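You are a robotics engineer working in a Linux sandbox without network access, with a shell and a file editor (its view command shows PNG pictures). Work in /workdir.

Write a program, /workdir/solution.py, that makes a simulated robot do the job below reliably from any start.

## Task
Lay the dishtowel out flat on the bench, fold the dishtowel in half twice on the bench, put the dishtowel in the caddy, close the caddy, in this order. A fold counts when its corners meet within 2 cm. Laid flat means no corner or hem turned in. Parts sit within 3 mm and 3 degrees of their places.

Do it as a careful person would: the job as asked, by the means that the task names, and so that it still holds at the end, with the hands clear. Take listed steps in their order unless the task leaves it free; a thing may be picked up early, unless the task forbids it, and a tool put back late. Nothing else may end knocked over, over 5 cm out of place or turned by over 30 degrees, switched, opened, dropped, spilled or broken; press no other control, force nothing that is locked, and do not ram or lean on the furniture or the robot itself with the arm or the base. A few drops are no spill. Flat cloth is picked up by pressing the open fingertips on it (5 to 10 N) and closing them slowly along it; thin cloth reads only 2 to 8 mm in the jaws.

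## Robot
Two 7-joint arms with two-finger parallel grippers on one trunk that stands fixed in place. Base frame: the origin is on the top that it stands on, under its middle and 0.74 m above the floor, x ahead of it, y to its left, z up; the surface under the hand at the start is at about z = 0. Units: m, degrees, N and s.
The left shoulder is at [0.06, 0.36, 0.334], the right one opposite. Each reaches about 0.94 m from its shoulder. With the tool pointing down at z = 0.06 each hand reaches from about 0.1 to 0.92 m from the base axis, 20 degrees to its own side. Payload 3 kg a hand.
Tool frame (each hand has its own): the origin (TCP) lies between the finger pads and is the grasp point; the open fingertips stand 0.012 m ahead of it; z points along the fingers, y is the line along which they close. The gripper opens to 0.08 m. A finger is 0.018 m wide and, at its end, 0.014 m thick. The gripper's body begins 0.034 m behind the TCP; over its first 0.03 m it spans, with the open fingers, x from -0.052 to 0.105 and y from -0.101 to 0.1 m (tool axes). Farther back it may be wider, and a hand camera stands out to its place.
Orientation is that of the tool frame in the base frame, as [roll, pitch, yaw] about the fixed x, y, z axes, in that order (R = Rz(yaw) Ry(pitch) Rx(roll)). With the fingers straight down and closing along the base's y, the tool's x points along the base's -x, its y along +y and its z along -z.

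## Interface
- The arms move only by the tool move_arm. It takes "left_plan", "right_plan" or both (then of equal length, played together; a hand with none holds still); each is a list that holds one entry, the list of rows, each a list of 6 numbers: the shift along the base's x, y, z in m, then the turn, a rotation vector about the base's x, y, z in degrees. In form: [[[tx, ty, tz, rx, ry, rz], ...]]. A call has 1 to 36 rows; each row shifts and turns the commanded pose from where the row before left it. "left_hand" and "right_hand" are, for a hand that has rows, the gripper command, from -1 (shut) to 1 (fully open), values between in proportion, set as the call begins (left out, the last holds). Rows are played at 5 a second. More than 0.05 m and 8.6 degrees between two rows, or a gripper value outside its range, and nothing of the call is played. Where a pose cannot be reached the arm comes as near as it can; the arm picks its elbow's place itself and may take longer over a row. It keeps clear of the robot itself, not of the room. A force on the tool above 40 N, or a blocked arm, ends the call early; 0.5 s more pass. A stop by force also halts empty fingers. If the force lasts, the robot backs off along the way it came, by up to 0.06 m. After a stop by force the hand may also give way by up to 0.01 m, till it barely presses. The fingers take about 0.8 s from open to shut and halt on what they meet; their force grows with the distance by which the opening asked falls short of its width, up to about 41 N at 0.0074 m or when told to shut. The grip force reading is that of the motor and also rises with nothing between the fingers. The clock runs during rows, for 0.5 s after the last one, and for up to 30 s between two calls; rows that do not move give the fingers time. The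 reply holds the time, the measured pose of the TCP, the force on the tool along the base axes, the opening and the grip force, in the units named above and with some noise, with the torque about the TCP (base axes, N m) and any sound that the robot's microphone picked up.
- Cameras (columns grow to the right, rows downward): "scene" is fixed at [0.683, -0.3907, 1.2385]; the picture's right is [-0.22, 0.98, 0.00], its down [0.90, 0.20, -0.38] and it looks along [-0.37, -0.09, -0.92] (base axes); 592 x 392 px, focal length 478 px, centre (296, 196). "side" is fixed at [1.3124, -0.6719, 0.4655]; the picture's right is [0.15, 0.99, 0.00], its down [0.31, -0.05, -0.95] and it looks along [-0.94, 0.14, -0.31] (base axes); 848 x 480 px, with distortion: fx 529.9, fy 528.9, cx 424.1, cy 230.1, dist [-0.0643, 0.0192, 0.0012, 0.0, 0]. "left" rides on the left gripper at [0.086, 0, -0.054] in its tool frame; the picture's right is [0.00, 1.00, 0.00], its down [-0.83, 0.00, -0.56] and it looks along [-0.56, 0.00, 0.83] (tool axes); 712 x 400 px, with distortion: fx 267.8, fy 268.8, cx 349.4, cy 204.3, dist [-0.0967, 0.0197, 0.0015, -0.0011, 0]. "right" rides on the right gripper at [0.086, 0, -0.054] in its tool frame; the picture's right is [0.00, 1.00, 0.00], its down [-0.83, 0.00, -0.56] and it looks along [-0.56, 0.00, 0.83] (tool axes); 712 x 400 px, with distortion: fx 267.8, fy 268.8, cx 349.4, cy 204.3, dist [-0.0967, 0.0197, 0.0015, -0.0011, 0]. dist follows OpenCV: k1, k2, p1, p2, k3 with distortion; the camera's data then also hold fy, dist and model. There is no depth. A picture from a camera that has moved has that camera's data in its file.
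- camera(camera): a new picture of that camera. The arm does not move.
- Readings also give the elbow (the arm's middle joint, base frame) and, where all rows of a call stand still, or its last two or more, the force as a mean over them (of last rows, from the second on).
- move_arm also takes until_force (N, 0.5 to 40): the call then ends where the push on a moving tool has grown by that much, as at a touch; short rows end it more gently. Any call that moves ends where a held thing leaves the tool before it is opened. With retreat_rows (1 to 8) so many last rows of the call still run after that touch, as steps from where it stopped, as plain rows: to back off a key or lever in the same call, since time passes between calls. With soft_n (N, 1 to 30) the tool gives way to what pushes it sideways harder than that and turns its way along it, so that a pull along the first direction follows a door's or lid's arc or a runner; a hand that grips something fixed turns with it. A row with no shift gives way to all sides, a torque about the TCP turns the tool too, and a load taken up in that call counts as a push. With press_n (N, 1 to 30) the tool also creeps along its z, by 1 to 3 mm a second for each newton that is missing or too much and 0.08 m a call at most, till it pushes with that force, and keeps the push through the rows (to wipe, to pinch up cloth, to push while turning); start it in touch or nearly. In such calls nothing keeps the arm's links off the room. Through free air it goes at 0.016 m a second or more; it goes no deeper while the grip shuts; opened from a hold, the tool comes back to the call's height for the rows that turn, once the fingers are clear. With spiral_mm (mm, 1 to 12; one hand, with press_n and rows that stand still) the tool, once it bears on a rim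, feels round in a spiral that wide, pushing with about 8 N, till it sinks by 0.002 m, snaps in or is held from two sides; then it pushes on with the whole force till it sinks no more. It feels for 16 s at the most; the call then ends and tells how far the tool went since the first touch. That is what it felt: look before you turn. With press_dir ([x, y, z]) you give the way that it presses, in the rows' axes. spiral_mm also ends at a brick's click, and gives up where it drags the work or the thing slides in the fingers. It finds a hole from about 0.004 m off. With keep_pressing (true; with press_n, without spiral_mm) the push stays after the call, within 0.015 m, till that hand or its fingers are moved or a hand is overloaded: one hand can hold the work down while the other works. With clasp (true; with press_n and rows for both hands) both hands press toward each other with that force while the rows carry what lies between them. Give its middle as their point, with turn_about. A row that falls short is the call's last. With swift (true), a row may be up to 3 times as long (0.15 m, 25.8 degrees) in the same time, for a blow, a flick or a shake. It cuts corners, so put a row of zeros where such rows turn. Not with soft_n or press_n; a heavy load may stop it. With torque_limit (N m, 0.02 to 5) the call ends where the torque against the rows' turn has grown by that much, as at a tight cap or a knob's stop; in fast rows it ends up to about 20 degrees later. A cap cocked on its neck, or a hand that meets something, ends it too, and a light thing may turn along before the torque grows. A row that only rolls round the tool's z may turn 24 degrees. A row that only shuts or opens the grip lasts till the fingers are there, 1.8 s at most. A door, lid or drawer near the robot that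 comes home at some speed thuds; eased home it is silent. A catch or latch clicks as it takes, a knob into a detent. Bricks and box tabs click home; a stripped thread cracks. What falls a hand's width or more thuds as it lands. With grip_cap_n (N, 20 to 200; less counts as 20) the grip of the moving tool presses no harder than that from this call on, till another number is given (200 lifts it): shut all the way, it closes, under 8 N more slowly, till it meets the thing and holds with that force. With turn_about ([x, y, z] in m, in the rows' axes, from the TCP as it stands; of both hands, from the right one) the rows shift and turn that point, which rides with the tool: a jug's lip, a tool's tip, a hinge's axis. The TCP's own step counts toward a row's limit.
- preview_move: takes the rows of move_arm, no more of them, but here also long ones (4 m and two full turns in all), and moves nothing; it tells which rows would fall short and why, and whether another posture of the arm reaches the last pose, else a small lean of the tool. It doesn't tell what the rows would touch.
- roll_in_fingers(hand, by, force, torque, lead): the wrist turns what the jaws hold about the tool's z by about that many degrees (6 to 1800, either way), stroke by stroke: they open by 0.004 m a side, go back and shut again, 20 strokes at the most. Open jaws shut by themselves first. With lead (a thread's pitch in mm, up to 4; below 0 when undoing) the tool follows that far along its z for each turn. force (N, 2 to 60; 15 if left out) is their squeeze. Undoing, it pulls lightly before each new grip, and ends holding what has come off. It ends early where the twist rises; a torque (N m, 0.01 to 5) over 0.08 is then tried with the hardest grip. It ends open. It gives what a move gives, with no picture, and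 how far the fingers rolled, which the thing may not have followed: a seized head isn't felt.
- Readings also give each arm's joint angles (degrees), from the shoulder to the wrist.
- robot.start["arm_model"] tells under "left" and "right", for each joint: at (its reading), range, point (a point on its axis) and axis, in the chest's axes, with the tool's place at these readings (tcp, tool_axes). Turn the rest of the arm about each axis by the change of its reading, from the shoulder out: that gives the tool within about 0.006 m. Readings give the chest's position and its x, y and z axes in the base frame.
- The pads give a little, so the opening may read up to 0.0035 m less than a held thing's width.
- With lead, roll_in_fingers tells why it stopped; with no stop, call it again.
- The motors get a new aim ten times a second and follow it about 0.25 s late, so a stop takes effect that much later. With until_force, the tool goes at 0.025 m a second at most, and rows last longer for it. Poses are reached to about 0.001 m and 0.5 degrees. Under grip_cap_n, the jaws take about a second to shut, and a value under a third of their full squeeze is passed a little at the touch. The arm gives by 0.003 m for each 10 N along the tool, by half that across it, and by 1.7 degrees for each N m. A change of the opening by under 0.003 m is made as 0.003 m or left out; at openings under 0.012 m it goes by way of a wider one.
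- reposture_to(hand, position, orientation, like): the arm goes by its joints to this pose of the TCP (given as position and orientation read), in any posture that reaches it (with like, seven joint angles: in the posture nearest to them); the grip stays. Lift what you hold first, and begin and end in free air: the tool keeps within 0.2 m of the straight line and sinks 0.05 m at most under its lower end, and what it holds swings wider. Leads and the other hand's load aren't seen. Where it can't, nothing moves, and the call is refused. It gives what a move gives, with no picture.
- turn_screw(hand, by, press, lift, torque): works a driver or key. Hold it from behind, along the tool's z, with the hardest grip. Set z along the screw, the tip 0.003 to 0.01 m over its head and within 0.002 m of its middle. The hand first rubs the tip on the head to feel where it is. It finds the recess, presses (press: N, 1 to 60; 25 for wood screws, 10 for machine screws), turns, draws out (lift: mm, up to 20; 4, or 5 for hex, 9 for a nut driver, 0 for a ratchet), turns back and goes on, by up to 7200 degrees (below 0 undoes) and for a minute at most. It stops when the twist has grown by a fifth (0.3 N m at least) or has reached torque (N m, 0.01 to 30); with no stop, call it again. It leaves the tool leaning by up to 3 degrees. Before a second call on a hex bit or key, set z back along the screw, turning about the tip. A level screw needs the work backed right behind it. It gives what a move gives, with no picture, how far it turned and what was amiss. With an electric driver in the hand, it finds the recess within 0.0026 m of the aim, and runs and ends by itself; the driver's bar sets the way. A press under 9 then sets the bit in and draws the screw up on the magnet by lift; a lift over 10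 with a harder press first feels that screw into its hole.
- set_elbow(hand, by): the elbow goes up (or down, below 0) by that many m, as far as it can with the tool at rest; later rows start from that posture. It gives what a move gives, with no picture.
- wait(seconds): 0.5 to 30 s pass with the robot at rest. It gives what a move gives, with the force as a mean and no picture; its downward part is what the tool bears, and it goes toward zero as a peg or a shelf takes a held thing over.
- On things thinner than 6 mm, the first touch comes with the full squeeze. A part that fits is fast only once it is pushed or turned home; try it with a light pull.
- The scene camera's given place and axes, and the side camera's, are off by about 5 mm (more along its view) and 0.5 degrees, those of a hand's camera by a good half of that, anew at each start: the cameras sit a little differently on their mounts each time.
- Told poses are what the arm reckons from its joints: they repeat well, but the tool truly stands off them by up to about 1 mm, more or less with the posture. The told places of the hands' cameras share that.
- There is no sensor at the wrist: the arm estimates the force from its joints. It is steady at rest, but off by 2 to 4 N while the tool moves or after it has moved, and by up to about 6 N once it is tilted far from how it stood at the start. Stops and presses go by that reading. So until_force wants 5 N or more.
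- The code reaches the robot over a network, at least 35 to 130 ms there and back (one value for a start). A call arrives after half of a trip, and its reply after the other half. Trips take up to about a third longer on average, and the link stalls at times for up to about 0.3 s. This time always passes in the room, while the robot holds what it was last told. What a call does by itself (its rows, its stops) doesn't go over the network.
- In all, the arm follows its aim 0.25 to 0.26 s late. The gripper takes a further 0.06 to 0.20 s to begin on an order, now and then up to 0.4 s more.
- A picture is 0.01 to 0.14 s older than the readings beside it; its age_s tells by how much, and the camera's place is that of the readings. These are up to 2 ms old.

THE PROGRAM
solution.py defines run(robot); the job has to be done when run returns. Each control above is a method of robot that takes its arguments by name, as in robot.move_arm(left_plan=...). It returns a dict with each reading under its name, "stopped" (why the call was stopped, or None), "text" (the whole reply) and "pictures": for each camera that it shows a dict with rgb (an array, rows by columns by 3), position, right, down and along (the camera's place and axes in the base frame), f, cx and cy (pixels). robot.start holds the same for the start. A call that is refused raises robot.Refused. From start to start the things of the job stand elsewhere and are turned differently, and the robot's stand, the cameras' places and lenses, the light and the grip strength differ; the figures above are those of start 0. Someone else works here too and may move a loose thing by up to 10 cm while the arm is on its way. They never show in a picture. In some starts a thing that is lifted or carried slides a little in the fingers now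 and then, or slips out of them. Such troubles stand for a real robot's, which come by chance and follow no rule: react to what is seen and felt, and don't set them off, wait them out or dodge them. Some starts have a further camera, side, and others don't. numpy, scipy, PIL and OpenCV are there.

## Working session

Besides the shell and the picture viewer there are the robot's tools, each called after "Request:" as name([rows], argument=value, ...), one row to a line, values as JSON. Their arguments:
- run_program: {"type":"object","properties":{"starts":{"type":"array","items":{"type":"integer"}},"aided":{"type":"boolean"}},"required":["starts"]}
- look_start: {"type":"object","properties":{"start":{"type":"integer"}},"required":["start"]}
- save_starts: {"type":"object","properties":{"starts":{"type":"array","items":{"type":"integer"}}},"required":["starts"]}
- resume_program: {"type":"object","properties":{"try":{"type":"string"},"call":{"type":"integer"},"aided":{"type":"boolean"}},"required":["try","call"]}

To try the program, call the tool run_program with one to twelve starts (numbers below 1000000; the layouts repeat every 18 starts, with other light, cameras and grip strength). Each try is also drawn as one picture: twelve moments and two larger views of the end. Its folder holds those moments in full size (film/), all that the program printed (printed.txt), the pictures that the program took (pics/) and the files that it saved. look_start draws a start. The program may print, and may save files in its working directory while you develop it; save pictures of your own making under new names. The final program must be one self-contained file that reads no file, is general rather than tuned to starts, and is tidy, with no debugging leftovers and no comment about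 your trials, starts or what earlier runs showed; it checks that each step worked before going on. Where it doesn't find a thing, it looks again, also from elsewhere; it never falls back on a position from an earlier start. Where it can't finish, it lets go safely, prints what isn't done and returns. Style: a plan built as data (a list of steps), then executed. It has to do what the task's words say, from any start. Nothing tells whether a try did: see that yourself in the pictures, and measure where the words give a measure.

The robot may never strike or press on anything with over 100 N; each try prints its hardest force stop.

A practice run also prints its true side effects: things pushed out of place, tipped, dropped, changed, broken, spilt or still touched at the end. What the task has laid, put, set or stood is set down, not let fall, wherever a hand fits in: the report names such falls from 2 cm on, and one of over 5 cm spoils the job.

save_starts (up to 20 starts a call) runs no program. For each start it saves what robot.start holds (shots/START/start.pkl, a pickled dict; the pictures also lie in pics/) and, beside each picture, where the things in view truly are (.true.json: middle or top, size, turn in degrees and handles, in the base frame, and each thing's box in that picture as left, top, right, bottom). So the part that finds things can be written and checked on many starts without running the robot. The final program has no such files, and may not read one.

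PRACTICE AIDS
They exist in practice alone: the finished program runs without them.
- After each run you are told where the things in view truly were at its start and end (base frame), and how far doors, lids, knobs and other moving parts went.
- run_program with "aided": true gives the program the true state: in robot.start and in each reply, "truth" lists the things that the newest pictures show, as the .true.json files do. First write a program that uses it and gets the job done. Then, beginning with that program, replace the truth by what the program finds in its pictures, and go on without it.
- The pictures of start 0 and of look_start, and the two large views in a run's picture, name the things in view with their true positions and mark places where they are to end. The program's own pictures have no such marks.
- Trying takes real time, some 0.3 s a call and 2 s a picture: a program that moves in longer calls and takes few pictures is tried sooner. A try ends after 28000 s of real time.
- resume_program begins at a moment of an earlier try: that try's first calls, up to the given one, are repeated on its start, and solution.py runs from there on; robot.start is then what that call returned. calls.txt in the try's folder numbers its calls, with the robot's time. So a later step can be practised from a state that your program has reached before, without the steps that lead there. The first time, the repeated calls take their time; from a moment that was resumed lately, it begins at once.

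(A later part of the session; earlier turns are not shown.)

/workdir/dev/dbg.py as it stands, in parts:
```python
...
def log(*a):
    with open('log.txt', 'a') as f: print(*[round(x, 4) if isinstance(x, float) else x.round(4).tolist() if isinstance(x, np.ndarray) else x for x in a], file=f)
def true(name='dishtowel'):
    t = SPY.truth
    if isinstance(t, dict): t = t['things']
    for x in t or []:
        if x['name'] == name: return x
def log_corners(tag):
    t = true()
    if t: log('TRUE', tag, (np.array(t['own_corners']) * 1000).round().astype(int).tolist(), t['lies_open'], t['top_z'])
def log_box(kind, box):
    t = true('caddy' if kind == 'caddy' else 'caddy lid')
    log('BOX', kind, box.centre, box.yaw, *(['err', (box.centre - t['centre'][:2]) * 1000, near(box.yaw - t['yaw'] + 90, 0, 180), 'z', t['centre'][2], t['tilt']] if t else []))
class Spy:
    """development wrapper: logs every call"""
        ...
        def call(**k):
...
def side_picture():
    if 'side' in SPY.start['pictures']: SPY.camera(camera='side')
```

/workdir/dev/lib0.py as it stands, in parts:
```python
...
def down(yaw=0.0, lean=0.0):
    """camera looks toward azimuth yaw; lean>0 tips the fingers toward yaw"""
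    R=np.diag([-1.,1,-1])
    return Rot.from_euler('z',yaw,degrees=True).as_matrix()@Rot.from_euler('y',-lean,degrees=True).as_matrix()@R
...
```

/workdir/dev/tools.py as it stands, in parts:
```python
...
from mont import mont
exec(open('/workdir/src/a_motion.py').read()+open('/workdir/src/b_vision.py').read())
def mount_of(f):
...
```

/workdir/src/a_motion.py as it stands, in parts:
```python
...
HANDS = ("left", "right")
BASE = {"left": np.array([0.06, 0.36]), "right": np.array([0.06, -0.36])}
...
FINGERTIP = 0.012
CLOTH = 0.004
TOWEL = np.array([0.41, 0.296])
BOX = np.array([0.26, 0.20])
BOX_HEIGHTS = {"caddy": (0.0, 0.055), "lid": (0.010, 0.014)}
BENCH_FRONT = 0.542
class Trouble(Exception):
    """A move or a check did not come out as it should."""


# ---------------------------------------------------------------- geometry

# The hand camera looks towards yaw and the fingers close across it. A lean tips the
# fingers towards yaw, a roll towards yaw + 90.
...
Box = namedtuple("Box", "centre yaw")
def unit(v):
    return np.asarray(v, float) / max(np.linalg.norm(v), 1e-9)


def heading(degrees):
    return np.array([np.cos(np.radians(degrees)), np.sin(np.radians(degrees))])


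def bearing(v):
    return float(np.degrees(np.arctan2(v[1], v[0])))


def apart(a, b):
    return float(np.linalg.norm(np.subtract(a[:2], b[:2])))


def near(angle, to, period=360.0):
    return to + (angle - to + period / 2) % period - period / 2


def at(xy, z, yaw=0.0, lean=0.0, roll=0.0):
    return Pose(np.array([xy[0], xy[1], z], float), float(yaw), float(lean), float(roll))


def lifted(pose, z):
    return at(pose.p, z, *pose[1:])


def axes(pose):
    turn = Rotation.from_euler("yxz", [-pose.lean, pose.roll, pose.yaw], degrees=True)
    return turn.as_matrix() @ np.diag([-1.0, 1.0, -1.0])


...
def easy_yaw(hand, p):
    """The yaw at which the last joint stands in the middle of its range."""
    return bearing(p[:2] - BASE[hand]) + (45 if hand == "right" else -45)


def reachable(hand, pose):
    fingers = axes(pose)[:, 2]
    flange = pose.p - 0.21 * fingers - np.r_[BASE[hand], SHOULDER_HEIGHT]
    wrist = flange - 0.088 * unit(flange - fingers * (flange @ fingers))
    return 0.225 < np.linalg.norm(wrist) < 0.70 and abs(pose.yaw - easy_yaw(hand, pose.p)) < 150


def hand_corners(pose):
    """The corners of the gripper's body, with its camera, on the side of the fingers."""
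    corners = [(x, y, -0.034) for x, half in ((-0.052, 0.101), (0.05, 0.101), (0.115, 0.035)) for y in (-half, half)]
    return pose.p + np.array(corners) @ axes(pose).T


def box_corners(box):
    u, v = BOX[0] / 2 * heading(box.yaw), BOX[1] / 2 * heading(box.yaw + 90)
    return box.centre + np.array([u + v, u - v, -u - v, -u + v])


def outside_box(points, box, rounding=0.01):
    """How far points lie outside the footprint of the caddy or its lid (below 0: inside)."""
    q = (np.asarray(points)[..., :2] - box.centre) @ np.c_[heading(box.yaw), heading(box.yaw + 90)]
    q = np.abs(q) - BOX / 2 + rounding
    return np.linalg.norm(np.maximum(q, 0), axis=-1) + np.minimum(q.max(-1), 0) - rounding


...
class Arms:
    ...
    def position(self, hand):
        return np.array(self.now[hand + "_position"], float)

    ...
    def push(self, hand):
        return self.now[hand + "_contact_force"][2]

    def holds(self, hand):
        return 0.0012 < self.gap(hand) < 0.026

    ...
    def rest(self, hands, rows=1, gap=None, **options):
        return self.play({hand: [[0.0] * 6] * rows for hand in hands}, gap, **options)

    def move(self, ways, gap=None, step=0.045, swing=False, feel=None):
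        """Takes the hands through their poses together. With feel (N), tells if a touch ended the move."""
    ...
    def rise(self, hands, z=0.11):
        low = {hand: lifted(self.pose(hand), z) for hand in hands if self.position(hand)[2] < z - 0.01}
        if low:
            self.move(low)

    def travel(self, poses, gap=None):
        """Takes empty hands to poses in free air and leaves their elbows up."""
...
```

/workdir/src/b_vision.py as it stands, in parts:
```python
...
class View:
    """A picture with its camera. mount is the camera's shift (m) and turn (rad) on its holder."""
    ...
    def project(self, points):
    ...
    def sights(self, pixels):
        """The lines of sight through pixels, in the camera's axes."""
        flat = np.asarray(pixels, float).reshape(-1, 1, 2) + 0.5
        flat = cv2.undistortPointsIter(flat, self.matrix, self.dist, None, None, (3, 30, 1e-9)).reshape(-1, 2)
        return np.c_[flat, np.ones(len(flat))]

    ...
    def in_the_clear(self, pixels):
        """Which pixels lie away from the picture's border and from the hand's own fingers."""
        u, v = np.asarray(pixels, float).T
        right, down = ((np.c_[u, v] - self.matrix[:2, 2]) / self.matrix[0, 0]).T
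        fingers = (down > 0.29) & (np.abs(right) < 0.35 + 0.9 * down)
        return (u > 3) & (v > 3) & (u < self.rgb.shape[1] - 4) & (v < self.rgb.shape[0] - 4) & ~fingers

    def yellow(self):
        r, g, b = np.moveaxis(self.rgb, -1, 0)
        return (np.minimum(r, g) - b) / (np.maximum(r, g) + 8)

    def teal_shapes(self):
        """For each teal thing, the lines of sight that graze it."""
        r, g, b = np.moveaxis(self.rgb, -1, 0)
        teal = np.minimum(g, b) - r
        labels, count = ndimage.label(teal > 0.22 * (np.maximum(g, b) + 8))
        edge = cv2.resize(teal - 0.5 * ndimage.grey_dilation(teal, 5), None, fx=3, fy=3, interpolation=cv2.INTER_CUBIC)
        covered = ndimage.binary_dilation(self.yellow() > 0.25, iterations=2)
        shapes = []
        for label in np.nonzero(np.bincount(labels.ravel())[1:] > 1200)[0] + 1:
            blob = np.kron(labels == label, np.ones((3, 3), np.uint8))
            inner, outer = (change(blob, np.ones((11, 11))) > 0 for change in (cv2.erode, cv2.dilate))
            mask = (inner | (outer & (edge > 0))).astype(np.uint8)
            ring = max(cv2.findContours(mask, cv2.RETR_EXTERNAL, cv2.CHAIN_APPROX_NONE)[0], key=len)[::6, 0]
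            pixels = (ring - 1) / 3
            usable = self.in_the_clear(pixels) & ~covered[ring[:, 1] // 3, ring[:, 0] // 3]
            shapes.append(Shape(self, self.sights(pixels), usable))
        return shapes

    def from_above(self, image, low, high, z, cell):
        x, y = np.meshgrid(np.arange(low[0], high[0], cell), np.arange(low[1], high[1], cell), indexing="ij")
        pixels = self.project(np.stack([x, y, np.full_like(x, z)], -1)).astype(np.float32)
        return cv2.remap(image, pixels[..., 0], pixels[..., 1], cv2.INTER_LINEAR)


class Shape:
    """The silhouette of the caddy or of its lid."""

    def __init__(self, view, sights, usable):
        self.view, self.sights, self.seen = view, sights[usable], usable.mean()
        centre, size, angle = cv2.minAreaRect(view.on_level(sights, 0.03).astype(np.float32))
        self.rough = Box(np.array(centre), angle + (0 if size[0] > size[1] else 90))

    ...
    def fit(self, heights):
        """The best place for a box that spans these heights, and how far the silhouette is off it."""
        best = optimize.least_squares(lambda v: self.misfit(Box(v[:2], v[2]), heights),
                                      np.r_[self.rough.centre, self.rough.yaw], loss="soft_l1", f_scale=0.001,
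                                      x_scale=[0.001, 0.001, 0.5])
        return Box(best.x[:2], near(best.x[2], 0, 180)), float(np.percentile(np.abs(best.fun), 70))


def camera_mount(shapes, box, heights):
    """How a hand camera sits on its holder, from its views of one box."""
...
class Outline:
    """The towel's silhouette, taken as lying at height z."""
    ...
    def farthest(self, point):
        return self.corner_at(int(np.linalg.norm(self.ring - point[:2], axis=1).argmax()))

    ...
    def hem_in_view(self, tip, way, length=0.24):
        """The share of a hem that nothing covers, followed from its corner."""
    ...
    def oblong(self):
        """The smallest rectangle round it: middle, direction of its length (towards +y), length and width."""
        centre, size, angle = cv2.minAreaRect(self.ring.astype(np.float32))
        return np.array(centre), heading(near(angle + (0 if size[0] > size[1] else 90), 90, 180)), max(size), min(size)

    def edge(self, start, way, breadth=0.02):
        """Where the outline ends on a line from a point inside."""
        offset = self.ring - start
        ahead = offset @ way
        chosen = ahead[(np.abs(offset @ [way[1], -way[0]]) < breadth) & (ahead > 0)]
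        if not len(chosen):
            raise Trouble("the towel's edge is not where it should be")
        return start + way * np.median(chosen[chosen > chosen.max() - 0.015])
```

View /workdir/m1.png

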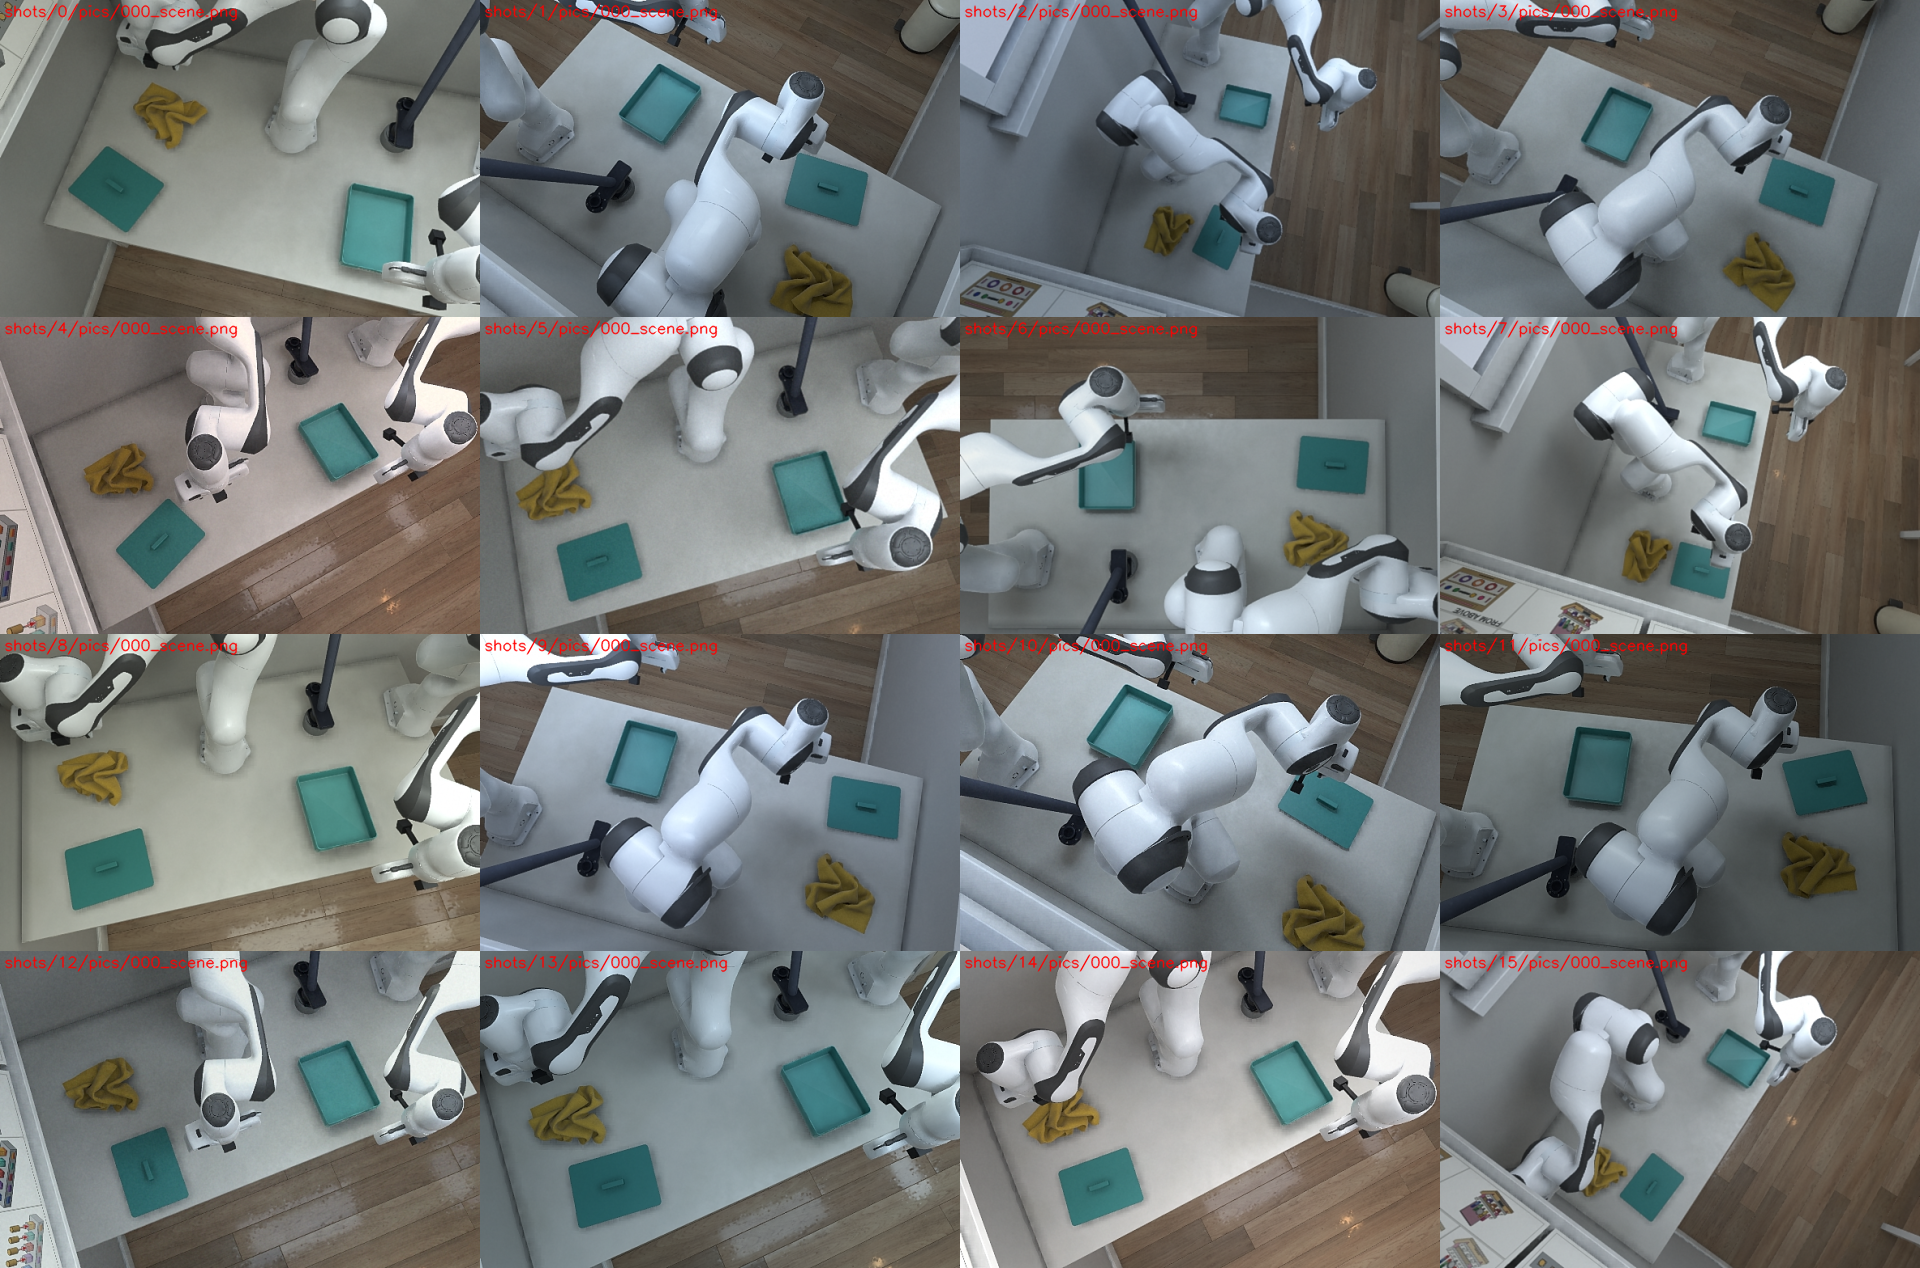

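```bash
cd /workdir && python3 - <<'E'
import re
s=open('src/a_motion.py').read()
s=s.replace('''def hand_corners(pose):
    """The corners of the gripper's body, with its camera, on the side of the fingers."""
    corners = [(x, y, -0.034) for x, half in ((-0.052, 0.101), (0.05, 0.101), (0.115, 0.035)) for y in (-half, half)]
    return pose.p + np.array(corners) @ axes(pose).T
''','''def hand_points(pose):
    """Points on the gripper's body, with its camera, on the side of the fingers."""
    lines = (-0.052, 0.101), (0.0, 0.101), (0.05, 0.101), (0.115, 0.035)
    return pose.p + np.array([(x, y, -0.034) for x, half in lines for y in np.linspace(-half, half, 5)]) @ axes(pose).T
''')
s=s.replace('''    """A move or a check did not come out as it should."""
''','''    """A move or a check did not come out as it should."""


class Spoilt(Trouble):
    """The towel has to be laid out anew."""
''')
s=s.replace('''def box_corners(box):''','''def mismatch(a, b):
    """How far the corners of two boxes are from each other."""
    return np.linalg.norm(box_corners(a) - box_corners(Box(b.centre, near(b.yaw, a.yaw, 180))), axis=1).max()


def box_corners(box):''')
open('src/a_motion.py','w').write(s)
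s=open('src/b_vision.py').read()
s=s.replace('''            usable = self.in_the_clear(pixels) & ~covered[ring[:, 1] // 3, ring[:, 0] // 3]
            shapes.append(Shape(self, self.sights(pixels), usable))
''','''            clear = self.in_the_clear(pixels)
            usable = clear & ~covered[ring[:, 1] // 3, ring[:, 0] // 3]
            if usable.sum() > 20:
                shapes.append(Shape(self, self.sights(pixels), usable, clear.mean() > 0.93))
''')
s=s.replace('''    def __init__(self, view, sights, usable):
        self.view, self.sights, self.seen = view, sights[usable], usable.mean()
''','''    def __init__(self, view, sights, usable, whole):
        self.view, self.sights, self.whole = view, sights[usable], whole
''')
s=s.replace('''    def from_above(self''','''    def lowest_cloth(self, y):
        """The height of the lowest point of the towel, which hangs at this y."""
        labels, count = ndimage.label(self.yellow() > 0.35)
        if not count:
            raise Trouble("the hanging towel is not in view")
        d = self.sights(np.argwhere(labels == np.bincount(labels.ravel())[1:].argmax() + 1)[::3, ::-1]) @ self.axes
        return np.percentile(self.origin[2] + d[:, 2] * (y - self.origin[1]) / d[:, 1], 0.2)

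    def from_above(self''')
i=s.index('    def edge(self')
s=s[:i]+'''    def end(self, way, side):
        """The corner of a strip where its end towards way meets its edge towards side."""
        along, across = self.ring @ way, self.ring @ side
        last = along > np.percentile(along, 98) - 0.05
        middle = (across[last].min() + across[last].max()) / 2
        reach = np.median(along[last & (np.abs(across - middle) < 0.045)])
        return reach * way + np.median(across[(np.abs(along - reach + 0.03) < 0.02) & (across > middle)]) * side

    def whole(self):
        return self.view.in_the_clear(self.view.project(np.c_[self.ring, np.full(len(self.ring), self.z)])).all()

    def is_flat(self):
        length, width = self.oblong()[2:]
        return (self.area > 0.96 * TOWEL.prod() and self.area > 0.94 * length * width
                and sum(corner.flaw < 4 for corner in self.corners()) == 4)


'''
open('src/b_vision.py','w').write(s)
E
cat > src/c_job.py <<'E'
# ---------------------------------------------------------------- the job

# The towel is worked on with its length along y, where both hands reach its ends.
WORK = np.array([0.38, -0.44])
LEFT_END = -0.235
FREE_Y = (-0.70, -0.15)
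LID_ASIDE = Box(np.array([0.40, -0.81]), 0.0)
PARKED = {"left": at((0.48, 0.40), 0.30, -40), "right": at((0.42, -0.55), 0.30)}
LOOKOUTS = [(0.35, -0.40), (0.10, -0.75), (0.35, 0.0), (0.35, -0.75), (0.25, -0.20), (0.35, 0.20)]
HANDLE_HEIGHT = 0.029
PRESS = 8.0

# Ways (x, z) of two hands that lay down what hangs between them; True: towards the robot.
DIAGONAL_WAYS = {True: [(0.47, 0.31), (0.50, 0.27), (0.46, 0.19), (0.38, 0.10), (0.26, 0.045)],
                 False: [(0.29, 0.31), (0.26, 0.27), (0.30, 0.19), (0.38, 0.10), (0.50, 0.045)]}
HEM_WAYS = {True: [(0.48, 0.33), (0.53, 0.31), (0.51, 0.26), (0.43, 0.19), (0.31, 0.09), (0.245, 0.035)],
            False: [(0.27, 0.33), (0.21, 0.31), (0.23, 0.26), (0.31, 0.19), (0.43, 0.09), (0.495, 0.035)]}
CREASE_WAY = [(0.45, 0.10), (0.51, 0.19), (0.53, 0.19), (0.50, 0.14), (0.43, 0.07), (0.36, 0.035)]
# The way (along the caddy from its middle, z) of the hand that draws the folded towel into it.
STOW_WAY = [(-0.35, 0.05), (-0.23, 0.105), (-0.09, 0.105), (-0.02, 0.085), (0.04, 0.06), (0.075, 0.045), (0.082, 0.034)]


class Job:
    def __init__(self, robot):
        self.arms = Arms(robot)
        self.mounts = {hand: np.zeros(6) for hand in HANDS}
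        self.boxes = {}
        self.towel_spot = None
        self.caddy_home = None
        self.wall = -0.96

    # ------------------------------------------------------------ looking

    def picture(self, hand):
        return View(self.arms.call("camera", camera=hand)["pictures"][hand], self.mounts[hand])

    def look(self, spot, z=0.30, yaw=0.0):
        xy = np.clip(spot + 0.04 * heading(yaw), [0.0, self.wall + 0.12], [0.52, 0.15])
        outward = unit(xy - BASE["right"])
        poses = (at(xy + shift * outward, z, yaw, -22) for shift in np.arange(0, 0.3, 0.02))
        self.arms.travel({"right": next((pose for pose in poses if reachable("right", pose)), PARKED["right"])})
        return self.picture("right")

    def park(self, hand):
        if apart(self.arms.position(hand), PARKED[hand].p) > 0.02:
            self.arms.travel({hand: PARKED[hand]})

    def find_box(self, kind):
        """Looks down on the caddy or its lid, and elsewhere until all of it is in view."""
        self.park("left")
        known = self.boxes.get(kind)
        spots = ([known.centre] if known else []) + [np.array(spot) for spot in LOOKOUTS]
        for count in range(14):
            if not spots:
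                break
            spot = spots.pop(0)
            for shape in self.look(spot, 0.30 + 0.03 * (count % 2)).teal_shapes():
                fits = {name: shape.fit(heights) for name, heights in BOX_HEIGHTS.items()}
                name = min(fits, key=lambda name: fits[name][1])
                box, error = fits[name]
                log('  shape', name, shape.whole, box.centre, box.yaw, {k: round(v[1] * 1000, 1) for k, v in fits.items()})  # dev
                if shape.whole and error < 0.006:
                    self.boxes[name] = Box(box.centre, near(box.yaw, -45, 180))
                    self.wall = min(self.wall, box_corners(box)[:, 1].min())
                    if name == kind and apart(box.centre, spot) < 0.04:
                        log_box(kind, box)  # dev
                        return self.boxes[kind]
                    if name == kind:
                        spots.insert(0, box.centre)
                elif shape.rough.centre[0] < BENCH_FRONT and 0.03 < apart(shape.rough.centre, spot) < 0.2:
                    spots.insert(0, shape.rough.centre)
        raise Trouble(f"the {kind} is not to be found")

    def find_towel(self, z=CLOTH):
        self.park("left")
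        spots = ([] if self.towel_spot is None else [self.towel_spot]) + [np.array(spot) for spot in LOOKOUTS]
        for spot in spots:
            for again in range(3):
                towel = Outline(self.look(spot, 0.31), z)
                if not towel.area:
                    break
                self.towel_spot = towel.oblong()[0]
                if again == 2 or (towel.whole() and apart(self.towel_spot, spot) < 0.07):
                    self.wall = min(self.wall, towel.ring[:, 1].min() + 0.02)
                    log('TOWEL', towel.area / TOWEL.prod(), *towel.oblong(), np.round([k.flaw for k in towel.corners()[:5]], 1))  # dev
                    return towel
                spot = self.towel_spot
        raise Trouble("the towel is not to be found")

    # ------------------------------------------------------------ cloth in the hands

    def free(self, hand, pose):
        """Whether the hand reaches a pose near the bench, clear of the walls and of the caddy."""
        points, caddy = hand_points(pose), self.boxes["caddy"]
        low = points[points[:, 2] < BOX_HEIGHTS["caddy"][1] + 0.004]
        fingers = outside_box(pose.p[:2] + np.outer([-0.035, 0.035], heading(pose.yaw + 90)), caddy)
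        return (reachable(hand, pose) and points[:, 1].min() > self.wall and points[:, 0].min() > -0.2
                and (outside_box(low, caddy) > 0.004).all() and abs(fingers.sum()) > 0.03 and (abs(fingers) > 0.015).all())

    def corner_grip(self, hand, corner):
        """A free pose in which the fingers gather a corner along its middle line, or None."""
        spot, side = corner.tip + 0.05 * corner.inward, 1 if hand == "right" else -1
        for twist in (0, 20, -20):
            for lean in (0, -20, 20, -35):
                for sign in (side, -side):
                    yaw = near(bearing(corner.inward) - 90 * sign + twist, easy_yaw(hand, spot))
                    pose = at(spot, FINGERTIP + CLOTH, yaw, lean, 2 * sign)
                    if self.free(hand, pose):
                        return pose
        return None

    def any_grip(self, towel, corners):
        """A grip at the first of these corners that allows one, else anywhere on the towel."""
        for corner in corners:
            pose = self.corner_grip("right", corner)
            if pose:
                return pose
        for spot in towel.points[np.argsort(-towel.depth[towel.mask])[::150]]:
            for yaw in (0, 90, -90, 45, -45):
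                for lean in (0, -20):
                    if self.free("right", at(spot, 0.027, yaw, lean)):
                        return at(spot, 0.027, yaw, lean)
        raise Trouble("the towel is out of reach")

    def pinch(self, poses, gap=0.06, rumpled=0.0):
        """Presses the open fingertips on the cloth and shuts them. On rumpled cloth it feels its way down."""
        arms = self.arms
        if not all(poses.values()):
            raise Trouble("there is no room for the hand at the towel")
        arms.travel({hand: lifted(pose, 0.11) for hand, pose in poses.items()}, gap)
        arms.move({hand: lifted(pose, pose.p[2] + max(rumpled, 0.012)) for hand, pose in poses.items()})
        if rumpled:
            arms.move({hand: lifted(pose, pose.p[2] - 0.003) for hand, pose in poses.items()}, step=0.004, feel=5)
        else:
            arms.move(poses)
        for _ in range(4):
            arms.rest(poses, 3 if rumpled else 5, press_n=PRESS)
            if all(arms.push(hand) > PRESS - 2.5 for hand in poses):
                break
        arms.rest(poses, gap=0.0)
        self.check_hold(poses)

    def check_hold(self, hands):
        for hand in hands:
            if not self.arms.holds(hand):
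                raise Trouble(f"the {hand} hand holds nothing")

    def carry(self, ways, **options):
        touched = self.arms.move(ways, **options)
        self.check_hold(ways)
        return touched

    def release(self, hands):
        self.arms.move({hand: lifted(self.arms.pose(hand), 0.028) for hand in hands})
        self.arms.rest(hands, gap=0.06)
        self.arms.rise(hands)

    def let_go(self):
        """Sets down whatever the hands hold, well on the bench, and lifts them."""
        arms = self.arms
        for hand in HANDS:
            try:
                pose = arms.pose(hand)
                if arms.holds(hand) and pose.p[2] > 0.12:
                    pose = at((np.clip(pose.p[0], 0.38, 0.42), np.clip(pose.p[1], -0.62, -0.26)), 0.12, pose.yaw)
                    arms.move({hand: pose}, swing=True)
                if arms.holds(hand) and pose.p[2] > 0.035:
                    arms.move({hand: lifted(pose, 0.028)}, step=0.005, feel=5)
            except Trouble:
                pass
        for hand in HANDS:
            try:
                if arms.gap(hand) < 0.03:
                    arms.rest([hand], gap=0.04)
                arms.rise([hand])
            except Trouble:
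                pass

    # ------------------------------------------------------------ laying the towel flat

    def hang_and_trail(self):
        """Lets the towel hang from the right hand and lays it down with its lowest point to the left."""
        pose, x, y = self.arms.pose("right"), WORK[0], LEFT_END + 0.01
        self.carry({"right": [lifted(pose, 0.2), at((x, np.clip(pose.p[1], -0.55, y)), 0.34), at((x, y), 0.5)]}, swing=True)
        self.arms.travel({"left": at((0.45, 0.15), 0.3, -85, 35)})
        length = float(np.clip(0.5 - self.picture("left").lowest_cloth(y), 0.2, 0.49))
        log('HANG', length)  # dev
        self.towel_spot = WORK
        self.carry({"right": [at((x, y), length + 0.01), at((x, y - 0.45 * length), 0.55 * length),
                              at((x, y - 0.01 - length), 0.10)]})
        return length

    def outline(self, view, z=CLOTH):
        towel = Outline(view, z)
        if not towel.area:
            raise Trouble("the towel is not in view")
        return towel

    def take_diagonal(self, towel):
        corners = towel.corners()
        for _ in range(4):
            self.pinch({"right": self.any_grip(towel, corners)}, rumpled=0.055)
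            if self.hang_and_trail() > 0.42:
                self.arms.travel({"left": at((WORK[0], LEFT_END + 0.02), 0.24, -80, -15)})
                tip = self.outline(self.picture("left")).farthest(self.arms.position("right"))
                self.pinch({"left": self.corner_grip("left", tip)}, rumpled=0.025)
                return
            held = self.arms.position("right")
            self.release(["right"])
            towel = self.find_towel()
            corners = [towel.farthest(held)] + towel.corners()
        raise Trouble("no corner of the towel came to hand")

    def stretch_and_lay(self, way, slack_span, left_y, yaws):
        """Draws the towel taut between the hands and takes both along a way."""
        arms, (x, z) = self.arms, way[0]
        goals = {"left": at((x, left_y), z, yaws["left"]), "right": at((x, left_y - slack_span), z, yaws["right"])}
        self.carry({hand: [lifted(arms.pose(hand), 0.08), goals[hand]] for hand in HANDS}, swing=True)
        if not self.carry({"right": at((x, left_y - slack_span - 0.17), z, yaws["right"])}, step=0.01, feel=5):
            raise Trouble("the towel did not come taut")
        span = arms.position("left")[1] - arms.position("right")[1] - 0.008
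        log('SPAN', span)  # dev
        side_picture()  # dev
        self.towel_spot = WORK
        self.carry({hand: [at((x, y), z, yaws[hand]) for x, z in way[1:]]
                    for hand, y in (("left", left_y), ("right", left_y - span))}, step=0.04)

    def long_hem_corner(self, towel, held):
        """The corner that a long hem, lying on top, joins to the held one, or None."""
        for corner in towel.corners():
            hem = max(corner.sides, key=lambda side: side @ (held - corner.tip))
            if corner.flaw < 6: log('  cand', corner.tip, 'flaw %.1f dist %.3f seen %.2f aim %.2f' % (corner.flaw, apart(corner.tip, held), towel.hem_in_view(corner.tip, hem), hem @ unit(held - corner.tip)))  # dev
            if (corner.flaw < 4 and 0.30 < apart(corner.tip, held) < 0.385 and hem @ unit(held - corner.tip) > 0.9
                    and towel.hem_in_view(corner.tip, hem) > 0.7 and self.corner_grip("right", corner)):
                return corner
        return None

    def take_long_hem(self, towel):
        """Gets both ends of a long hem into the hands. Returns whether to lay it towards the robot."""
        arms = self.arms
        self.take_diagonal(towel)
        for backward in (True, False, True, False):
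            span = apart(arms.position("left"), arms.position("right"))
            self.stretch_and_lay(DIAGONAL_WAYS[backward], min(span - 0.03, 0.42), LEFT_END + 0.01, {"left": 0, "right": 0})
            self.release(["right"])
            towel, held = self.outline(self.look(WORK + [0.01, -0.04])), arms.position("left")[:2]
            corner = self.long_hem_corner(towel, held)
            self.pinch({"right": self.corner_grip("right", corner or towel.farthest(held))}, rumpled=0.025)
            if corner:
                return not backward
        raise Trouble("no long hem came to hand")

    def hem_grips(self, towel):
        """Grips at both ends of a long hem, if the towel lies nearly flat, or None."""
        corners = [corner for corner in towel.corners() if corner.flaw < 4]
        for left in corners:
            for right in corners:
                hem = left.tip - right.tip
                if towel.area > 0.7 * TOWEL.prod() and abs(np.linalg.norm(hem) - TOWEL[0]) < 0.02 and hem[1] > 0.3:
                    grips = {"left": self.corner_grip("left", left), "right": self.corner_grip("right", right)}
                    if all(grips.values()):
                        return grips
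        return None

    def lay_flat(self):
        for attempt in range(4):
            towel = self.find_towel()
            log_corners('flat?')  # dev
            if towel.is_flat() and self.crease_grips(towel):
                return
            grips = self.hem_grips(towel) if attempt < 3 else None
            if grips:
                for hand in HANDS:
                    self.pinch({hand: grips[hand]}, rumpled=0.015)
                backward = towel.centre[0] > (grips["left"].p[0] + grips["right"].p[0]) / 2
            else:
                backward = self.take_long_hem(towel)
            log('LAY', 'backward' if backward else 'forward', 'again' if grips else 'first')  # dev
            span = apart(self.arms.position("left"), self.arms.position("right"))
            self.stretch_and_lay(HEM_WAYS[bool(backward)], min(span - 0.02, 0.30), LEFT_END - 0.02,
                                 {"left": 0, "right": -30} if backward else {"left": -30, "right": 20})
            self.release(HANDS)
        raise Trouble("the towel does not lie flat")

    # ------------------------------------------------------------ folding

    def crease_grips(self, towel):
        """Grips at the middles of the flat towel's short hems, or None."""
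        centre, along = towel.oblong()[:2]
        front, tips = heading(bearing(along) - 90), [corner.tip for corner in towel.corners()[:4]]
        grips = {}
        for hand, sign in (("left", 1), ("right", -1)):
            middle = np.mean([tip for tip in tips if sign * (tip - centre) @ along > 0], 0)
            poses = (at(middle - sign * 0.015 * along + 0.005 * front, FINGERTIP + 1.5 * CLOTH,
                        bearing(along) - 180 + 3, lean) for lean in (0, -10))
            grips[hand] = next((pose for pose in poses if self.free(hand, pose)), None)
        return grips if all(grips.values()) and along[1] > 0.85 else None

    def fold_lengthwise(self):
        """Lifts the towel by its middle line, so that it hangs double, and lays it down so."""
        towel = self.find_towel()
        grips = towel.is_flat() and self.crease_grips(towel)
        if not grips:
            raise Spoilt("the towel no longer lies flat")
        self.pinch(grips)
        span, left_y = apart(grips["left"].p, grips["right"].p), LEFT_END - 0.015
        self.carry({hand: [at((x, y), z, -90) for x, z in CREASE_WAY]
                    for hand, y in (("left", left_y), ("right", left_y - span))}, step=0.03)
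        self.release(HANDS)
        self.towel_spot = WORK + [0.025, 0.0]

    def find_folded(self, size, layers):
        towel = self.find_towel(layers * CLOTH)
        log_corners('folded %d' % layers)  # dev
        if np.abs(np.subtract(towel.oblong()[2:], size)).max() > 0.035 or towel.oblong()[1][1] < 0.9:
            raise Spoilt("the towel is not folded as it should be")
        return towel

    def fold_across(self):
        """Carries the strip's left end over onto its right end."""
        strip = self.find_folded(TOWEL / [1, 2], 2)
        along = strip.oblong()[1]
        yaw = bearing(along) - 90
        front, gap = heading(yaw), 0.055
        inset = TOWEL[1] / 4 * front
        self.pinch({"right": at(strip.end(along, front) - inset - (gap / 2 - 0.003) * along, 0.02, yaw, 0, -6)}, gap)
        middle = strip.end(-along, front) - inset + (TOWEL[0] / 2 + 0.017) * along
        self.carry({"right": [at(middle + 0.09 * along, 0.08, yaw), at(middle, 0.166, yaw)]}, step=0.03)
        end = self.outline(self.picture("right"), 2 * CLOTH).end(-along, front) - inset
        log('END', end + inset)  # dev
        goal = end + (gap + 0.002) * along
        self.carry({"right": [at(end + 0.125 * along, 0.09, yaw, 0, 8), at(goal, 0.042, yaw, 0, 12)]}, step=0.03)
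        log('GOAL', goal)  # dev
        self.arms.rest(["right"], gap=0.05)
        self.arms.move({"right": [at(goal - 0.023 * along, 0.06, yaw), at(goal - 0.043 * along, 0.11, yaw)]})
        self.towel_spot = end + TOWEL[0] / 4 * along

    # ------------------------------------------------------------ caddy and lid

    def take(self, hand, pose, gap, width):
        """Comes down on a rigid part that should read about this width in the jaws."""
        self.arms.travel({hand: lifted(pose, 0.12)}, gap)
        self.arms.move({hand: lifted(pose, pose.p[2] + 0.028)})
        if self.arms.move({hand: pose}, step=0.005, feel=6):
            raise Trouble("something is in the way of the fingers")
        self.arms.rest([hand], gap=0.0)
        if not width[0] < self.arms.gap(hand) < width[1]:
            raise Trouble("the fingers missed their hold")

    def slide_caddy(self, goal, tolerance):
        """Slides the caddy along the bench by a long wall."""
        def hold(box):
            return at(box.centre + (BOX[1] / 2 - 0.0015) * heading(box.yaw + 90), 0.048, box.yaw, -10)

        for _ in range(4):
            caddy = self.find_box("caddy")
            if mismatch(caddy, goal) < tolerance:
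                return caddy
            self.caddy_home = self.caddy_home or caddy
            self.park("right")
            self.take("left", hold(caddy), 0.03, (0.0012, 0.008))
            shares = np.linspace(0, 1, 2 + int(abs(goal.yaw - caddy.yaw) / 7))[1:]
            self.carry({"left": [hold(Box(caddy.centre + t * (goal.centre - caddy.centre),
                                          caddy.yaw + t * (goal.yaw - caddy.yaw))) for t in shares]}, step=0.025)
            self.arms.rest(["left"], gap=0.03)
            self.boxes["caddy"] = goal
        raise Trouble("the caddy does not stay where it is put")

    def take_lid(self, lid, level=0.0):
        pose = at(lid.centre, level + HANDLE_HEIGHT, near(lid.yaw, -20, 180))
        self.take("right", pose, 0.05, (0.01, 0.022))
        return pose

    def set_lid_down(self, pose):
        """Lowers the lid until it rests and lets go. Returns how far above the pose it came to rest."""
        self.carry({"right": lifted(pose, pose.p[2] - 0.004)}, step=0.002, feel=6)
        height = self.arms.position("right")[2] - pose.p[2]
        self.arms.rest(["right"], gap=0.05)
        self.arms.rise(["right"], 0.14)
        return height

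    def survey(self):
        """Finds the caddy and its lid, and from several views how the right camera sits."""
        caddy = self.find_box("caddy")
        shapes = []
        for z, yaw in ((0.29, 0), (0.24, 90), (0.34, 170)):
            shapes += [shape for shape in self.look(caddy.centre, z, yaw).teal_shapes()
                       if apart(shape.rough.centre, caddy.centre) < 0.03]
        if len(shapes) < 3:
            raise Trouble("the caddy has not kept its place")
        self.mounts["right"] = camera_mount(shapes, caddy, BOX_HEIGHTS["caddy"])
        log('MOUNT', self.mounts['right'] * 1000, [round(s.fit(BOX_HEIGHTS['caddy'])[1] * 1000, 2) for s in shapes])  # dev
        for s in shapes: log_box('caddy', s.fit(BOX_HEIGHTS['caddy'])[0])  # dev

    def make_room(self):
        caddy = self.find_box("caddy")
        if box_corners(caddy)[:, 1].min() < FREE_Y[1]:
            self.slide_caddy(Box(np.array([caddy.centre[0], FREE_Y[1] + 0.13]), 0.0), 0.015)
        for _ in range(3):
            lid = self.find_box("lid")
            if box_corners(lid)[:, 1].max() < FREE_Y[0]:
                return
            pose, z = self.take_lid(lid), HANDLE_HEIGHT + 0.006
            clearing = (LID_ASIDE.centre[0], max(lid.centre[1], -0.76))
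            self.carry({"right": [lifted(pose, z), at(clearing, z, pose.yaw), at(clearing, z), at(LID_ASIDE.centre, z)]},
                       step=0.025)
            self.set_lid_down(at(LID_ASIDE.centre, HANDLE_HEIGHT))
            self.boxes["lid"] = LID_ASIDE
        raise Trouble("the lid is in the way")

    def stow(self):
        """Turns the caddy into line with the folded towel and draws the towel in by its fold."""
        size = TOWEL / 2
        centre, along = self.find_folded(size, 4).oblong()[:2]
        side_picture()  # dev
        caddy = self.slide_caddy(Box(np.array([min(centre[0], 0.41), centre[1] + 0.50]), -90.0), 0.015)
        packet = self.find_folded(size, 4)
        centre, along = packet.oblong()[:2]
        front, gap = heading(bearing(along) - 90), 0.06
        spine = centre + ((packet.end(along, front) - centre) @ along) * along
        self.pinch({"right": at(spine - (gap / 2 - 0.003) * along, 0.025, bearing(front), 0, -12)}, gap)
        self.carry({"right": [at(caddy.centre - shift * heading(caddy.yaw), z, caddy.yaw + 90, 0,
                                 -12 * min(1, (z - 0.02) / 0.06)) for shift, z in STOW_WAY]}, step=0.02)
        self.arms.rest(["right"], gap=0.04)
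        self.towel_spot = caddy.centre
        self.find_folded(size, 5)

    def return_caddy(self):
        self.slide_caddy(self.caddy_home, 0.003)
        log_corners('home')  # dev

    def close_caddy(self):
        caddy = self.find_box("caddy")
        pose = self.take_lid(self.find_box("lid"))
        low, high, yaw = HANDLE_HEIGHT + 0.006, HANDLE_HEIGHT + 0.063, near(caddy.yaw, 45, 180)
        beside = (LID_ASIDE.centre[0], box_corners(caddy)[:, 1].min() - 0.14)
        self.carry({"right": [lifted(pose, low), at(beside, low, yaw), at(beside, high, yaw), at(caddy.centre, high, yaw)]},
                   step=0.03)
        side_picture()  # dev
        height = self.set_lid_down(at(caddy.centre, HANDLE_HEIGHT + 0.045, yaw))
        log('LID height', height)  # dev
        for shape in self.look(caddy.centre).teal_shapes():
            log('  closed', shape.fit((0, 0.059)))  # dev
        log(true('caddy lid'), true('caddy'))  # dev
        log_corners('end')  # dev

    def withdraw(self):
        for hand in HANDS:
            self.park(hand)


# ---------------------------------------------------------------- the plan

Step = namedtuple("Step", "what action")

PLAN = [
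    Step("find the caddy", Job.survey),
    Step("make room on the bench", Job.make_room),
    Step("lay the towel flat", Job.lay_flat),
    Step("fold the towel once", Job.fold_lengthwise),
    Step("fold the towel again", Job.fold_across),
    Step("put the towel in the caddy", Job.stow),
    Step("put the caddy back in its place", Job.return_caddy),
    Step("close the caddy", Job.close_caddy),
    Step("take the hands away", Job.withdraw),
]
FRESH_START = 1
MOST_SETBACKS = 3


def run(robot):
    robot = Spy(robot)  # dev
    job, index, setbacks = Job(robot), 0, 0
    while index < len(PLAN):
        try:
            log('STEP', PLAN[index].what)  # dev
            PLAN[index].action(job)
            index += 1
        except Trouble as trouble:
            log('TROUBLE', type(trouble).__name__, trouble)  # dev
            job.let_go()
            setbacks += 1
            if isinstance(trouble, Spoilt):
                index = FRESH_START
            if setbacks > MOST_SETBACKS:
                print(f"Stopped: {trouble}. Not done: {', '.join(step.what for step in PLAN[index:])}.")
                return
E
cat > build <<'E'
#!/bin/bash
cd /workdir
if [ "$1" = final ]; then cat src/a_motion.py src/b_vision.py src/c_job.py | grep -v '# dev$' > solution.py
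else cat src/a_motion.py src/b_vision.py dev/dbg.py src/c_job.py $1 > solution.py; fi
python3 -c "import ast;ast.parse(open('solution.py').read())" && wc solution.py
E
chmod +x build; tail -c 200 src/a_motion.py | cat -A | tail -4; printf '\n' >> src/a_motion.py; ./build; python3 -m pyflakes solution.py 2>&1 | head
```

```text
              orientation=Rotation.from_matrix(axes(pose)).as_euler("xyz", degrees=True).tolist(),$
                  like=[side * azimuth, 10.0, 0.0, 115.0, 0.0, 55.0, side * (azimuth - pose.yaw)])$
$
$
  999  5565 49379 solution.py
python3.13: No module named pyflakes
```

Request:
run_program(starts=[101,102,108,109], aided=true)

```text
start 101: the program ran to its end; ended at 585 s after 286 calls; force stops 0; side effects: none; picture: runs/034_start101/film.png
truly, at the start (base frame, m): dishtowel middle [0.089, -0.807, 0.018], its own corners [[0.115, -0.878, 0.003], [0.187, -0.72, 0.003], [-0.006, -0.729, 0.003], [0.018, -0.957, 0.003]], 32% lying open; bench top [0.152, -0.335, 0.0], turned 90.0 degrees; towel box top [0.342, -0.04, 0.004], turned 90.0 degrees; caddy lid middle [0.381, -0.84, 0.018], turned 18.0 degrees; caddy middle [0.342, -0.04, 0.028], turned 90.0 degrees
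truly, at the end (base frame, m): dishtowel middle [0.349, -0.436, 0.01], its own corners [[0.386, -0.649, 0.003], [0.442, -0.241, 0.006], [0.22, -0.266, 0.003], [0.226, -0.558, 0.003]], 54% lying open; bench top [0.152, -0.335, 0.0], turned 90.0 degrees; towel box top [0.342, -0.04, 0.004], turned 90.0 degrees; caddy lid middle [0.401, -0.81, 0.018], turned 90.0 degrees; caddy middle [0.342, -0.04, 0.028], turned 90.0 degrees
Stopped: the left hand fell short of its pose. Not done: lay the towel flat, fold the towel once, fold the towel again, put the towel in the caddy, put the caddy back in its place, close the caddy, take the hands away.

start 102: the program ran to its end; ended at 810 s after 401 calls; force stops 0; side effects: none; picture: runs/034_start102/film.png
truly, at the start (base frame, m): dishtowel middle [0.055, -0.812, 0.019], its own corners [[0.084, -0.898, 0.003], [0.165, -0.741, 0.003], [-0.03, -0.714, 0.003], [-0.026, -0.953, 0.003]], 32% lying open; bench top [0.152, -0.335, 0.0], turned 90.0 degrees; towel box top [0.342, -0.04, 0.004], turned 90.0 degrees; caddy lid middle [0.388, -0.76, 0.018], turned 90.0 degrees; caddy middle [0.342, -0.04, 0.028], turned 90.0 degrees
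truly, at the end (base frame, m): dishtowel middle [0.355, -0.437, 0.013], its own corners [[0.461, -0.341, 0.003], [0.239, -0.623, 0.01], [0.36, -0.602, 0.015], [0.346, -0.287, 0.003]], 43% lying open; bench top [0.152, -0.335, 0.0], turned 90.0 degrees; towel box top [0.342, -0.04, 0.004], turned 90.0 degrees; caddy lid middle [0.4, -0.81, 0.018], turned 90.0 degrees; caddy middle [0.342, -0.04, 0.028], turned 90.0 degrees
Stopped: the left hand fell short of its pose. Not done: lay the towel flat, fold the towel once, fold the towel again, put the towel in the caddy, put the caddy back in its place, close the caddy, take the hands away.

start 108: the program ran to its end; ended at 370 s after 188 calls; force stops 1, the hardest at 47 N; side effects: none; picture: runs/034_start108/film.png
truly, at the start (base frame, m): dishtowel middle [0.088, -0.811, 0.018], its own corners [[0.085, -0.896, 0.003], [0.211, -0.769, 0.003], [0.028, -0.698, 0.003], [-0.042, -0.906, 0.004]], 32% lying open; bench top [0.152, -0.335, 0.0], turned 90.0 degrees; towel box top [0.342, -0.04, 0.004], turned 90.0 degrees; caddy lid middle [0.385, -0.894, 0.018], turned 159.0 degrees; caddy middle [0.342, -0.04, 0.028], turned 90.0 degrees
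truly, at the end (base frame, m): dishtowel middle [0.309, -0.364, 0.011], its own corners [[0.284, -0.531, 0.018], [0.481, -0.191, 0.006], [0.442, -0.323, 0.008], [0.132, -0.536, 0.003]], 49% lying open; bench top [0.152, -0.335, 0.0], turned 90.0 degrees; towel box top [0.342, -0.04, 0.004], turned 90.0 degrees; caddy lid middle [0.385, -0.894, 0.018], turned 159.0 degrees; caddy middle [0.342, -0.04, 0.028], turned 90.0 degrees
Stopped: the right hand holds nothing. Not done: lay the towel flat, fold the towel once, fold the towel again, put the towel in the caddy, put the caddy back in its place, close the caddy, take the hands away.

start 109: the program ran to its end; ended at 312 s after 160 calls; force stops 1, the hardest at 50 N; side effects: none; picture: runs/034_start109/film.png
truly, at the start (base frame, m): dishtowel middle [0.083, -0.719, 0.018], its own corners [[0.127, -0.78, 0.003], [0.159, -0.612, 0.003], [-0.033, -0.658, 0.003], [0.028, -0.878, 0.003]], 34% lying open; bench top [0.152, -0.235, 0.0], turned 90.0 degrees; towel box top [0.342, 0.06, 0.004], turned 90.0 degrees; caddy lid middle [0.391, -0.618, 0.018], turned 14.0 degrees; caddy middle [0.342, 0.06, 0.028], turned 90.0 degrees
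truly, at the end (base frame, m): dishtowel middle [0.398, -0.456, 0.021], its own corners [[0.315, -0.412, 0.004], [0.337, -0.349, 0.02], [0.465, -0.268, 0.005], [0.349, -0.464, 0.003]], 28% lying open; bench top [0.152, -0.235, 0.0], turned 90.0 degrees; towel box top [0.342, 0.06, 0.004], turned 90.0 degrees; caddy lid middle [0.4, -0.81, 0.018], turned 91.0 degrees
Stopped: the right hand fell short of its pose. Not done: lay the towel flat, fold the towel once, fold the towel again, put the towel in the caddy, put the caddy back in its place, close the caddy, take the hands away.
```

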